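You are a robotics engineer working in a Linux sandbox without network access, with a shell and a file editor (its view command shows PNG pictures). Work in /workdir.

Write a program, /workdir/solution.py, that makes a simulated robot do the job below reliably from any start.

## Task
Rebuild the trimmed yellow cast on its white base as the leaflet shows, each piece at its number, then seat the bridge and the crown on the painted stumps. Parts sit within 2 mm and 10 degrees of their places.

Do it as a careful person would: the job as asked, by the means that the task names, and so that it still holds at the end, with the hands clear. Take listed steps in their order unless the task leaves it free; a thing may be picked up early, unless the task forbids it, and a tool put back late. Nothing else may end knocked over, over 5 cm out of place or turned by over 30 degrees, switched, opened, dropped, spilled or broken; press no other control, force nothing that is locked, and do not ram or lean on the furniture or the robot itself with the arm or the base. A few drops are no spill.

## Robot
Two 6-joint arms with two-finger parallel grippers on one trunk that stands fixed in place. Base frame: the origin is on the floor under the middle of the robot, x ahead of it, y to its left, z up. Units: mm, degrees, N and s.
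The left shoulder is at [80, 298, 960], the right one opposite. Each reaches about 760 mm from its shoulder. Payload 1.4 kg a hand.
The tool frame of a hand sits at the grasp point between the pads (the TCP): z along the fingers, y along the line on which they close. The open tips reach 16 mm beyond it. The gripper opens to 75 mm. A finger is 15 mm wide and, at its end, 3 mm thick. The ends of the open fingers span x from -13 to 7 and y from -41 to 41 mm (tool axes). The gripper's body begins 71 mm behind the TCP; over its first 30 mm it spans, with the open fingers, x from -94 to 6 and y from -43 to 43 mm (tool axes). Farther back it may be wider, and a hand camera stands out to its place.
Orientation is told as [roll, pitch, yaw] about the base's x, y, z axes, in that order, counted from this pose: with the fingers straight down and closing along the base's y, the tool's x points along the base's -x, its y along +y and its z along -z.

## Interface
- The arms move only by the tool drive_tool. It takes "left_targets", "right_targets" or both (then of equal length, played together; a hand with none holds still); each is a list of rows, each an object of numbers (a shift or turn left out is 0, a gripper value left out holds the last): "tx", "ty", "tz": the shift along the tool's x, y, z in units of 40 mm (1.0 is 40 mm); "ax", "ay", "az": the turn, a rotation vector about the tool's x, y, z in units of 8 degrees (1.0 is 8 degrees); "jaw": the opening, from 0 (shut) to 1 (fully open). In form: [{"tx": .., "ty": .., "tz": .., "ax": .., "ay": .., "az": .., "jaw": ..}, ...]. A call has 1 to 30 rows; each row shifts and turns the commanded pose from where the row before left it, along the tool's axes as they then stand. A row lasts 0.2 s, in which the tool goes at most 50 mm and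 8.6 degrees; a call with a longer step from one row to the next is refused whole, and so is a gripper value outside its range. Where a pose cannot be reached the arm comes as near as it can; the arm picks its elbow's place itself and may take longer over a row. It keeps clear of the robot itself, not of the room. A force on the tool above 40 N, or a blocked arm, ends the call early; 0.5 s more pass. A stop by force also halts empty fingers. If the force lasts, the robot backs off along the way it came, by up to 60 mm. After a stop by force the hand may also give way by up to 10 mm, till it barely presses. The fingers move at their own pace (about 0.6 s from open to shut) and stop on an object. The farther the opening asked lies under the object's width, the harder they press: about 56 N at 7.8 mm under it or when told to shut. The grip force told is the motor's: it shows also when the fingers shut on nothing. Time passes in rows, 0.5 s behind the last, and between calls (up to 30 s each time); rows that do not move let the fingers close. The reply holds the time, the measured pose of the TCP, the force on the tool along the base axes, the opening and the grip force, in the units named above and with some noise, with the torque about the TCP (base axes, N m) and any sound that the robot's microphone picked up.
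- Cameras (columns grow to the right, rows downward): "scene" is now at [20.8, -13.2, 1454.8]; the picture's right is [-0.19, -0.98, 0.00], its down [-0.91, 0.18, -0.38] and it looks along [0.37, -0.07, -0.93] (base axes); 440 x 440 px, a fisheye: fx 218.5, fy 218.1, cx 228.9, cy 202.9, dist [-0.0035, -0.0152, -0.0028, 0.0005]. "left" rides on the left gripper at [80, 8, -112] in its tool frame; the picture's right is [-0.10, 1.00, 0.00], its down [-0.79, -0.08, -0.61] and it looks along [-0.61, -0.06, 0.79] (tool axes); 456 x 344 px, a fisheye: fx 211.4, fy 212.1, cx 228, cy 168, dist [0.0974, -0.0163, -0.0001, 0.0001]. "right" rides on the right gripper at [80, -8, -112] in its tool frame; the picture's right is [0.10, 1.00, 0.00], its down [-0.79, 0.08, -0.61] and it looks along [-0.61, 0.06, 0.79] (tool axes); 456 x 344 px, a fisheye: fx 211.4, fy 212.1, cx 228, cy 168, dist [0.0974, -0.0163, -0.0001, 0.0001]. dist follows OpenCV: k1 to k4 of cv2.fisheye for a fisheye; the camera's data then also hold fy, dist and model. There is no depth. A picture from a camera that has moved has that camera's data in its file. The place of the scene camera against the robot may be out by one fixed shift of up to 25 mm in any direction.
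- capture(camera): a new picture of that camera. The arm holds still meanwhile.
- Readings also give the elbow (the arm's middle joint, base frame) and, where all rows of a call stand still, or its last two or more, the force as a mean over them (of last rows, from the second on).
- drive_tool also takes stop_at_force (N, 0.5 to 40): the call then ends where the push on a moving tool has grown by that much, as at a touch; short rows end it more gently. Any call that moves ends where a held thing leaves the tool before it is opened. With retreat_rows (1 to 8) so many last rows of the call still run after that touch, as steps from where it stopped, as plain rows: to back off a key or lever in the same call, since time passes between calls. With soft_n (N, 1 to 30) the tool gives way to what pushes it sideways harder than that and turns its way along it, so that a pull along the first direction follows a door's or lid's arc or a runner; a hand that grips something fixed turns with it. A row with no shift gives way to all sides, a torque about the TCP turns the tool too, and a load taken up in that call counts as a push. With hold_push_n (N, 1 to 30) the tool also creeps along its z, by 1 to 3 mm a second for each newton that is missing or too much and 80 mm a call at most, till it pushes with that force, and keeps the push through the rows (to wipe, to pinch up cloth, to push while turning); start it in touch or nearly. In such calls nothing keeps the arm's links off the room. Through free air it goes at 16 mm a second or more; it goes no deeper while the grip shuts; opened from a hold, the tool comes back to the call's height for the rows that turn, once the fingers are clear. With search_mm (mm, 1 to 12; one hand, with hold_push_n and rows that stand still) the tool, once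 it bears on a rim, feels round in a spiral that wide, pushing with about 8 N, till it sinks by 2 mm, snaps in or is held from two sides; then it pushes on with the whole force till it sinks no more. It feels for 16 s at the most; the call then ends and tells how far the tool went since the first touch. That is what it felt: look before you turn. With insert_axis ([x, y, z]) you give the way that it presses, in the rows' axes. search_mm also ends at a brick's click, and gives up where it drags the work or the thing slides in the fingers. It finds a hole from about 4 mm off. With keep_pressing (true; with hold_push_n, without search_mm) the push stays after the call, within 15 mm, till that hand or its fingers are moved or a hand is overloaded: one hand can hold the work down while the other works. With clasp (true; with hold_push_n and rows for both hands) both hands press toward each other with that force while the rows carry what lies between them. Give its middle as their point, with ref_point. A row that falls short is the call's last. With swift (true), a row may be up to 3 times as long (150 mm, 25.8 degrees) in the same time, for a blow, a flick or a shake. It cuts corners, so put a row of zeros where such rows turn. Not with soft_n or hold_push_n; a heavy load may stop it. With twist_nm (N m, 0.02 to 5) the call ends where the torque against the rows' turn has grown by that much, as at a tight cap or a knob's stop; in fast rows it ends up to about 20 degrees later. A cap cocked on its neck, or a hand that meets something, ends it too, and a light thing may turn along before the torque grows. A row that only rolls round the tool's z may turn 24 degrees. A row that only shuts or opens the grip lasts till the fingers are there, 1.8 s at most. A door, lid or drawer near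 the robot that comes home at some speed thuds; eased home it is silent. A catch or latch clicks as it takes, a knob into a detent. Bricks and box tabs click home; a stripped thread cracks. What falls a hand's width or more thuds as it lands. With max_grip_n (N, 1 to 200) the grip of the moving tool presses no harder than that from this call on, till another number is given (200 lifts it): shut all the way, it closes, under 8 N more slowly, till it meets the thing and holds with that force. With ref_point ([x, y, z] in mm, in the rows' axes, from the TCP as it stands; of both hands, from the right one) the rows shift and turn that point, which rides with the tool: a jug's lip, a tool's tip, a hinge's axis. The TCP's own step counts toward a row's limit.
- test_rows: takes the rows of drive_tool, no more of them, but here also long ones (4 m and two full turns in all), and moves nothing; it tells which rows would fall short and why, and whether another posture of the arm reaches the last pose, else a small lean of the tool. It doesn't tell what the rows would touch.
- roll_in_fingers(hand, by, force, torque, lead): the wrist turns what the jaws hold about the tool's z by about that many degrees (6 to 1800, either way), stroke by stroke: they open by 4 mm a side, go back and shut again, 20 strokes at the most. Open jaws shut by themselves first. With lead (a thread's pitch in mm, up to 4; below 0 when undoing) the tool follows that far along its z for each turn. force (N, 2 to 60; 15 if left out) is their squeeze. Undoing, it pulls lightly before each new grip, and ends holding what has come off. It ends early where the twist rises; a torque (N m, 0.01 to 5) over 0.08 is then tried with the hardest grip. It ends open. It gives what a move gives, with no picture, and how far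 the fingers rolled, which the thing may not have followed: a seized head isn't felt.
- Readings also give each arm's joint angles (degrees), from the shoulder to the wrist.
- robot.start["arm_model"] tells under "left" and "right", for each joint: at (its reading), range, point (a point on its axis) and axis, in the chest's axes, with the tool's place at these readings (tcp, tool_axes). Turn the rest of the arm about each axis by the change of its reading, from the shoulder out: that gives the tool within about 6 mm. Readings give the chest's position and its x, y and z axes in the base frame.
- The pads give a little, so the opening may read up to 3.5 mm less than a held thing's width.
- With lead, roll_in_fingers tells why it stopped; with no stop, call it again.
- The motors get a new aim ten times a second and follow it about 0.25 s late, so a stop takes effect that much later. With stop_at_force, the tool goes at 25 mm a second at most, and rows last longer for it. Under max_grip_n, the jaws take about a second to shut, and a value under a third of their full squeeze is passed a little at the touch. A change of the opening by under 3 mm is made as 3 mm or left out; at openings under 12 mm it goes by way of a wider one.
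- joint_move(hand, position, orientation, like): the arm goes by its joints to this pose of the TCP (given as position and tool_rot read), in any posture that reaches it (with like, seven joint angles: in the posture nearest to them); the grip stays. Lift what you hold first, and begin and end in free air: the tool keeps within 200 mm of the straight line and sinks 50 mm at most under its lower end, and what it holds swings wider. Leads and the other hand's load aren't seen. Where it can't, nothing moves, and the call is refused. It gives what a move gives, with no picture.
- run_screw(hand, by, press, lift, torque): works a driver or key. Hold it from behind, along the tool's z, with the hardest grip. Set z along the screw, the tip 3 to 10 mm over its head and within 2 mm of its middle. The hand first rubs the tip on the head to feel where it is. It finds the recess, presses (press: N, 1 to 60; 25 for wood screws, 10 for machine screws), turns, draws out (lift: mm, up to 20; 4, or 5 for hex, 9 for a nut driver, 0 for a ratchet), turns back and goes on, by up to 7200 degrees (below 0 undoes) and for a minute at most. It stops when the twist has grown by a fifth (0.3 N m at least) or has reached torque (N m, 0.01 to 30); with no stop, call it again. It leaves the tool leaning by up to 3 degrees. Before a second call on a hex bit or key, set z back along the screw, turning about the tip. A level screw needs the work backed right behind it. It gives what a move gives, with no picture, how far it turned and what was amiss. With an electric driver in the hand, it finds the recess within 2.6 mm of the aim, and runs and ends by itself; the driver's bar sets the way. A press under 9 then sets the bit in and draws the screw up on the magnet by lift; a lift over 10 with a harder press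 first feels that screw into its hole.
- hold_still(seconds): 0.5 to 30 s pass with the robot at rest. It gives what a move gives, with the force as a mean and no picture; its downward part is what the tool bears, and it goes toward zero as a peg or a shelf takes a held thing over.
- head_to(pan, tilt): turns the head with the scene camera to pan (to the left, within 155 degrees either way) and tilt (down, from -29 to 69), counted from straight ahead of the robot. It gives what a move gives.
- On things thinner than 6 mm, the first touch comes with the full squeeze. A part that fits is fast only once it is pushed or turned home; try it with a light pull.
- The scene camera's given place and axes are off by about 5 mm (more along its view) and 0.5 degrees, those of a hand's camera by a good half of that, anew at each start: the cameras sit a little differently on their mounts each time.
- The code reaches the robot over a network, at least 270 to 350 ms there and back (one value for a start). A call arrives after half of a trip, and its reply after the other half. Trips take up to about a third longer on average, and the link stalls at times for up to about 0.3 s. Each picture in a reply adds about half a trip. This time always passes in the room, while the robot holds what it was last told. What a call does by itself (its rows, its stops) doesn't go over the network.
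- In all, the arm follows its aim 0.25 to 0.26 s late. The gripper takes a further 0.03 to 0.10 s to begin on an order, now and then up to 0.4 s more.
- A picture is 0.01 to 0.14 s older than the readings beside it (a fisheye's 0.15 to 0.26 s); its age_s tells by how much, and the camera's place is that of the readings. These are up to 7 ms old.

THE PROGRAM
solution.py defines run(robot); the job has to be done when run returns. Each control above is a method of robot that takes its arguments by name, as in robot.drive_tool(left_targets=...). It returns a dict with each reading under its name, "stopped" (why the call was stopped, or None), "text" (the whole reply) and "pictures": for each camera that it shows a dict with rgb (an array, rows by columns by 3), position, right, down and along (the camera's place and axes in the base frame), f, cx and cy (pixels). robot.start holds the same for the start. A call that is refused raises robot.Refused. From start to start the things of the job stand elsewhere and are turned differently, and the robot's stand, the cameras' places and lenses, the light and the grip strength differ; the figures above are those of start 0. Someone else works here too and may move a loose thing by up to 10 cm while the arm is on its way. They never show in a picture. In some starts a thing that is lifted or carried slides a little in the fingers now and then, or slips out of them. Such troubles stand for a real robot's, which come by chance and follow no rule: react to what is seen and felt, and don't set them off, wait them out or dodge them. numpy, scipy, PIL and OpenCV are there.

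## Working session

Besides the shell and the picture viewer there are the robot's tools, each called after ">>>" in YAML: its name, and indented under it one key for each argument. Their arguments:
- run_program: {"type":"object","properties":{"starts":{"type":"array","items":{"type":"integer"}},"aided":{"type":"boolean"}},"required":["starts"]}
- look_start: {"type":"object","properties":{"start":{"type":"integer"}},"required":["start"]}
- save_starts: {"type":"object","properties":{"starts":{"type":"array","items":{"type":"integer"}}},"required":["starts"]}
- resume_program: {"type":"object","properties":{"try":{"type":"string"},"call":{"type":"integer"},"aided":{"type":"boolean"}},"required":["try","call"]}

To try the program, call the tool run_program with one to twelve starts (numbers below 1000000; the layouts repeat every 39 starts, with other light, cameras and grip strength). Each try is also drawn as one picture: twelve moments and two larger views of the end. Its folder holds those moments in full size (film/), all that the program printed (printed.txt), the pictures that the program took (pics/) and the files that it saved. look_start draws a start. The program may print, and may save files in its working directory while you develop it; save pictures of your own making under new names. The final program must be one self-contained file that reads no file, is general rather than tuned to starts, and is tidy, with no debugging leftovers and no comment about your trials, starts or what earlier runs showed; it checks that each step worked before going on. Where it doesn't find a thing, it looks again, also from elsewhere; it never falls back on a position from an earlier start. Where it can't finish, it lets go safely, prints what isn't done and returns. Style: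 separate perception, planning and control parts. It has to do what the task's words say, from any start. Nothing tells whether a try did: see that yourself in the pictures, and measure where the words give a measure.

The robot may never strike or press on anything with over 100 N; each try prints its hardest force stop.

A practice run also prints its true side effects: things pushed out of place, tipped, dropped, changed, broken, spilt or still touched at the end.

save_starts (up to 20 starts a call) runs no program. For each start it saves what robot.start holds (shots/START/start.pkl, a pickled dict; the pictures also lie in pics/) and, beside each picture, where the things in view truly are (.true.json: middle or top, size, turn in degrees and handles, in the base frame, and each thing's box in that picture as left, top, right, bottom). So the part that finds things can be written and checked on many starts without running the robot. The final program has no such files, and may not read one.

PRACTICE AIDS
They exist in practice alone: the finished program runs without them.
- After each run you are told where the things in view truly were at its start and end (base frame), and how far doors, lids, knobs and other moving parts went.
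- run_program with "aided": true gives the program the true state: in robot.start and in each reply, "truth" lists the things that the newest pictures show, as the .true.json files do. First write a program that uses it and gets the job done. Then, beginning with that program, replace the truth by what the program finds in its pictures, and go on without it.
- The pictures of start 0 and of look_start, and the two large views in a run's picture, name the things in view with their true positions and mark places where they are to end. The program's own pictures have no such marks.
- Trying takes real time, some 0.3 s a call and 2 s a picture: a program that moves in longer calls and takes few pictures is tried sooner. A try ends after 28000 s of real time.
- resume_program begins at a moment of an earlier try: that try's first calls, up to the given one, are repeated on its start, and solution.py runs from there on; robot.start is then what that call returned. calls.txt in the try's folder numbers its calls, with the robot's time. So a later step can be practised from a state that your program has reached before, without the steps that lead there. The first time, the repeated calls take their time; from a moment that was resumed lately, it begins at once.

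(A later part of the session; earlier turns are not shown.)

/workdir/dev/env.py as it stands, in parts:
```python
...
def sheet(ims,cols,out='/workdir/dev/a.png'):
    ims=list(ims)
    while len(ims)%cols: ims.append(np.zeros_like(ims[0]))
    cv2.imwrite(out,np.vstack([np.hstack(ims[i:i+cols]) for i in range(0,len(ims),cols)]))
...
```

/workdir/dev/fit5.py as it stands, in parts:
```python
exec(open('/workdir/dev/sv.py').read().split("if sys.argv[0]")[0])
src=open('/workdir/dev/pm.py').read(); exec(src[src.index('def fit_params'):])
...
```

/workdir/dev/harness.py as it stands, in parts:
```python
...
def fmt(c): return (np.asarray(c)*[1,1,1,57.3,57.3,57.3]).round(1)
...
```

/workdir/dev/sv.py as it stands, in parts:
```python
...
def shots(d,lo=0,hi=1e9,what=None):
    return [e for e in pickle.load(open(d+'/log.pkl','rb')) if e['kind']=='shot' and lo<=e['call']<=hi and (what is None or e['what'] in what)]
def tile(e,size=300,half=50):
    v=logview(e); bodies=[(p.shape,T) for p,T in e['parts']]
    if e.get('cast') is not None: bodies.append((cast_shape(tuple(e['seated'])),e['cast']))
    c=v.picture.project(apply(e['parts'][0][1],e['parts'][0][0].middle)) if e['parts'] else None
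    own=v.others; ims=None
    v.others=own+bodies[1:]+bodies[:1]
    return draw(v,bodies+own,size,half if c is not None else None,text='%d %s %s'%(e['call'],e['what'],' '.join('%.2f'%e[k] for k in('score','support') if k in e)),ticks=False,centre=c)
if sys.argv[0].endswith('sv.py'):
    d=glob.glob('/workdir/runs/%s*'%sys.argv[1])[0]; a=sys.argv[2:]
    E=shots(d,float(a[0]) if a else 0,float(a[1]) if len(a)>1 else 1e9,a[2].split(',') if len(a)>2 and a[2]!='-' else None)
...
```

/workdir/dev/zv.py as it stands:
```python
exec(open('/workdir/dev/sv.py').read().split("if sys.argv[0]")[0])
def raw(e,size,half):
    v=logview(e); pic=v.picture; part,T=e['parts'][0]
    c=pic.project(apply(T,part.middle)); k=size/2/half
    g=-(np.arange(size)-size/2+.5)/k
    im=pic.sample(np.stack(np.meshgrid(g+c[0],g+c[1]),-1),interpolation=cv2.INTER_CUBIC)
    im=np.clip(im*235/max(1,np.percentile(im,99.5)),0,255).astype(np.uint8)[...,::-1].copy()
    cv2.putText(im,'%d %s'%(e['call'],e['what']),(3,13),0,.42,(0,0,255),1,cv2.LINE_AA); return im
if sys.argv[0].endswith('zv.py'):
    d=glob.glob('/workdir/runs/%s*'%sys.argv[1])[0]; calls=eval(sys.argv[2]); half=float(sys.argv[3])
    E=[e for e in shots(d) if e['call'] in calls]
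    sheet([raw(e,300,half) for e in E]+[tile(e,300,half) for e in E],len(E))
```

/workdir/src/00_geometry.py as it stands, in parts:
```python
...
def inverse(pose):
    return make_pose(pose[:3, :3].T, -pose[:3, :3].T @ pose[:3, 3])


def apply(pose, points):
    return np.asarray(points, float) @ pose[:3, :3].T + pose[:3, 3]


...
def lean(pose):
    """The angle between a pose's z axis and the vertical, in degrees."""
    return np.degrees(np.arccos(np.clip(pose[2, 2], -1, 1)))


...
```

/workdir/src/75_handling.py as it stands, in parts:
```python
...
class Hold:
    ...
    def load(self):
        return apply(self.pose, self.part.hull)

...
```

```bash
cd /workdir; cat > dev/t_held.py <<'EOF'
exec(open('/workdir/dev/sv.py').read().split("if sys.argv[0]")[0])
import re
for d in sorted(glob.glob('runs/%s*'%sys.argv[1])):
    L=pickle.load(open(d+'/log.pkl','rb')); print(d); prev=None; row=''
    for e in L:
        if e['kind']!='shot' or not e['parts']: continue
        p,T=e['parts'][0]; t=[t for t in e['truth'] or [] if t['name'].endswith(p.name)]
        if e['what']=='held' and t:
            if prev['what']!='held':
                tp=[t for t in prev['truth'] if t['name'].endswith(p.name)][0]
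                if row: print(re.sub(' +',' ',row))
                row='%d %-5s'%(e['call'],p.name[:5]); last=None
                # true place in the tool, before and after the pick
                a=apply(inverse(prev['tool']),tp['centre']); b=apply(inverse(e['tool']),t[0]['centre'])
                row+=' pick moved %s tilt %d>%d seen %s |'%((b-a).round(0),tp['tilt'],t[0]['tilt'],fmt(e['d'])[[0,2,4]]); n=0
            elif n<3:
                n+=1; row+=' t%d/%d'%(round(lean(T)),t[0]['tilt'])
        prev=e
    print(re.sub(' +',' ',row))
EOF
python dev/t_held.py 036
```

```text
runs/036_start0
143 red d pick moved [0. 1. 2.] tilt 0>1 seen [0.4 1. 0.2] | t1/1 t0/0 t1/1
232 red d pick moved [ 0. -2. 0.] tilt 0>0 seen [-0.1 0.1 -0.9] | t0/1 t0/2 t0/1
273 gap p pick moved [-2. -0. 0.] tilt 0>1 seen [-0.3 0.1 0.4] | t1/1 t1/1 t2/1
316 blue pick moved [-0. -1. 0.] tilt 0>0 seen [-0.1 0.3 -0.7] | t0/1 t2/2 t1/1
354 short pick moved [-1. -1. -1.] tilt 0>0 seen [ 0.1 0.2 -0. ] | t0/2 t1/2 t1/2
394 long pick moved [-0. -1. -0.] tilt 0>5 seen [-0.2 0.3 -0.5] | t1/1 t1/0 t1/1
434 green pick moved [-0. 1. -0.] tilt 0>0 seen [-0.3 0.2 -0.1] | t1/1 t1/1 t1/1
478 molar pick moved [-1. -0. 1.] tilt 90>90 seen [-0.5 0.7 1. ] | t90/91
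507 molar pick moved [-1. 1. 1.] tilt 90>90 seen [-0.1 0.2 0.7] | t1/1
538 molar pick moved [-0. -1. 1.] tilt 0>0 seen [-0.4 0.4 -1.8] | t0/2 t0/2 t1/2
595 bridg pick moved [ 1. -1. -0.] tilt 0>2 seen [0. 0.8 0.8] | t0/2 t1/2 t1/2
690 crown pick moved [ 0. -0. 1.] tilt 0>0 seen [-0.9 1. 12.3] | t1/12 t0/12 t1/12
runs/036_start2
129 red d pick moved [-0. -0. -1.] tilt 0>1 seen [-0.3 -0. 1.3] | t0/1 t1/1 t1/0
162 gap p pick moved [-0. -1. 0.] tilt 0>0 seen [-0. 0.1 0.5] | t1/0 t1/1 t1/1
201 blue pick moved [ 1. -0. 2.] tilt 0>0 seen [ 1.2 0.9 -0.4] | t1/1 t2/1 t0/1
233 short pick moved [-0. -0. -1.] tilt 0>2 seen [-0.1 0.8 0.6] | t0/2 t1/2 t1/2
269 long pick moved [ 0. 2. -1.] tilt 0>2 seen [-0. -0.1 0.4] | t0/0 t1/1 t0/0
305 green pick moved [-1. 0. -0.] tilt 0>1 seen [-0.1 -0.1 1.1] | t1/1 t1/0 t1/0
344 molar pick moved [-0. -1. -0.] tilt 90>90 seen [-0.2 -0.1 0.1] | t91/90
371 molar pick moved [-0. 2. 0.] tilt 90>90 seen [-6. 9.8 -0.5] | t1/3 t0/2 t0/2
468 molar pick moved [0. 0. 0.] tilt 90>90 seen [0.4 0.5 0.6] | t0/3
514 molar pick moved [-0. -0. 0.] tilt 90>90 seen [-0.3 0.6 1. ] | t89/91
590 molar pick moved [0. 0. 0.] tilt 90>90 seen [-0.4 -0.1 0.5] | t0/3
619 molar pick moved [0. 0. 1.] tilt 2>2 seen [ 0.2 0.4 -0.1] | t1/2 t2/2 t2/2
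672 bridg pick moved [ 0. -0. -0.] tilt 0>1 seen [ 0.2 0.1 -0.2] | t1/1 t0/2 t1/2
718 crown pick moved [-0. 1. 0.] tilt 0>1 seen [-1.6 4.7 7.5] | t0/8 t5/7 t1/12
911 crown pick moved [ 1. -0. -0.] tilt 0>0 seen [0.1 0.5 0.8] | t175/72
945 crown pick moved [-0. -1. -1.] tilt 172>176 seen [-0.2 0.2 -0.4] | t109/115
runs/036_start5
126 red d pick moved [ 1. 0. -0.] tilt 0>1 seen [ 0. -0. 0.6] | t1/1 t1/0 t0/1
163 gap p pick moved [-0. -0. 1.] tilt 0>1 seen [ 0. -0. 0.] | t1/0 t0/0 t1/0
231 blue pick moved [-1. 0. 0.] tilt 0>0 seen [-0. 0.1 0.1] | t0/1
314 blue pick moved [ 1. -1. -0.] tilt 90>90 seen [ 0.5 -0. -0.1] | t90/91
399 blue pick moved [ 0. -1. 0.] tilt 90>90 seen [-0. 0.1 -0.1] | t0/1
424 blue pick moved [ 0. -0. 0.] tilt 0>0 seen [ 0.2 -0. -0.3] | t1/0 t1/0 t0/0
478 short pick moved [ 1. -1. -1.] tilt 0>1 seen [-0.1 0.3 -0.5] | t2/1
506 short pick moved [-1. 1. 0.] tilt 0>0 seen [ 0.2 -0.2 -0.3] | t0/1 t1/1 t1/1
598 long pick moved [-0. -0. -1.] tilt 0>1 seen [-0.3 0.5 0. ] | t2/0
628 long pick moved [-0. -0. -0.] tilt 0>0 seen [-0.1 0.2 0.1] | t0/0 t0/1 t0/1
665 green pick moved [-0. -1. -0.] tilt 0>1 seen [-0. -0.8 -0.1] | t1/1
692 green pick moved [-1. 0. -0.] tilt 0>0 seen [ 0.4 -0.2 -0.3] | t0/1 t1/1 t1/0
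750 molar pick moved [ 1. -0. 0.] tilt 90>90 seen [0.8 0.4 1. ] | t1/2
775 molar pick moved [-0. -1. -1.] tilt 0>3 seen [ 0.1 0.1 -0. ] | t0/1 t1/1 t0/2
822 bridg pick moved [-1. -1. -0.] tilt 0>0 seen [-0.2 -0.2 0.2] | t1/1
850 bridg pick moved [-1. -1. 0.] tilt 0>0 seen [-0.2 -0.2 -0.1] | t1/0 t0/0 t0/1
894 crown pick moved [-3. -1. -3.] tilt 0>1 seen [ -5.4 -2.9 -29. ] | t0/28 t0/29 t1/29
runs/036_start6
133 red d pick moved [-1. 0. 0.] tilt 0>1 seen [-0.5 0.1 -0.3] | t0/1 t1/0 t1/1
170 gap p pick moved [ 0. -1. -3.] tilt 0>1 seen [-1.7 -2.7 0.2] | t0/2 t1/2 t2/1
367 gap p pick moved [0. 2. 1.] tilt 180>180 seen [ 0.5 0.8 -1.1] | t179/179
480 gap p pick moved [ 1. -1. -0.] tilt 180>180 seen [0.1 0.4 0.1] | t90/89
529 gap p pick moved [ 1. -1. 1.] tilt 90>90 seen [0.1 0.4 1.1] | t90/89
558 gap p pick moved [0. 1. 0.] tilt 90>89 seen [ 1.2 2.2 11.5] | t0/12 t2/10 t3/10
658 gap p pick moved [-0. 1. -1.] tilt 90>90 seen [0. 0.4 0.1] | t89/90
689 gap p pick moved [-0. -0. 1.] tilt 90>91 seen [ 3.7 -0.7 -11.4] | t90/79
740 gap p pick moved [-1. 0. 0.] tilt 90>89 seen [-0.4 -0.1 -0.1] | t1/0 t2/2 t3/3
```

```bash
cd /workdir; cat > dev/t_false.py <<'EOF'
exec(open('/workdir/dev/zv.py').read().split("if sys.argv[0].endswith('zv")[0])
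cases=eval(sys.argv[1]); top=[];mid=[];bot=[]
for s,c in cases:
    L=pickle.load(open('runs/%s/log.pkl'%s,'rb')); S=[e for e in L if e['kind']=='shot']
    k=[i for i,e in enumerate(S) if e['call']==c][0]; e=S[k]; h=[x for x in L if x['kind']=='held' and x['call']==c][0]
    print(s,c,'steady %.2f %.2f'%h['steady'][:2],fmt(h['steady'][2]),'free %.2f'%h['free'][0],fmt(h['free'][1]))
    e0=dict(e,parts=[(e['parts'][0][0],e['tool']@e['held'])])
    top.append(tile(S[k-1],300,34)); mid.append(raw(e0,300,34)); bot.append(tile(e0,300,34))
sheet(top+mid+bot,len(top))
EOF
python dev/t_false.py "[('036_start6',558),('036_start6',689),('036_start2',371),('036_start0',690),('036_start2',718),('036_start5',894)]"
```

```text
036_start6 558 steady 0.69 1.08 [ 0.  -0.1  0.1  0.3  0.4 -1.7] free 1.11 [ 1.2 -0.2  2.2 -0.4 11.5 -0.1]
036_start6 689 steady 0.52 0.70 [ 0.1 -0.2 -0.5 -0.6 -1.7  0.2] free 0.94 [  3.7  -0.3  -0.7   0.9 -11.4  -1.1]
036_start2 371 steady 0.65 1.14 [-0.5  0.4  0.4 -1.8  1.   2.2] free 1.14 [-6.   1.1  9.8  0.8 -0.5  3.5]
036_start0 690 steady 0.41 0.79 [-0.5 -0.   0.2 -0.1  0.7  0.9] free 0.95 [-0.9 -0.1  1.   1.2 12.3 -1.6]
036_start2 718 steady 0.61 1.01 [ 0.3 -0.5  0.6 -0.1  0.1  0.3] free 1.03 [-1.6  0.2  4.7  0.3  7.5 -0.4]
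036_start5 894 steady 0.29 0.42 [ 0.1 -0.5  0.1 -0.4 -0.   1.4] free 0.81 [ -5.4  -0.4  -2.9  -1.  -29.    2.7]
```

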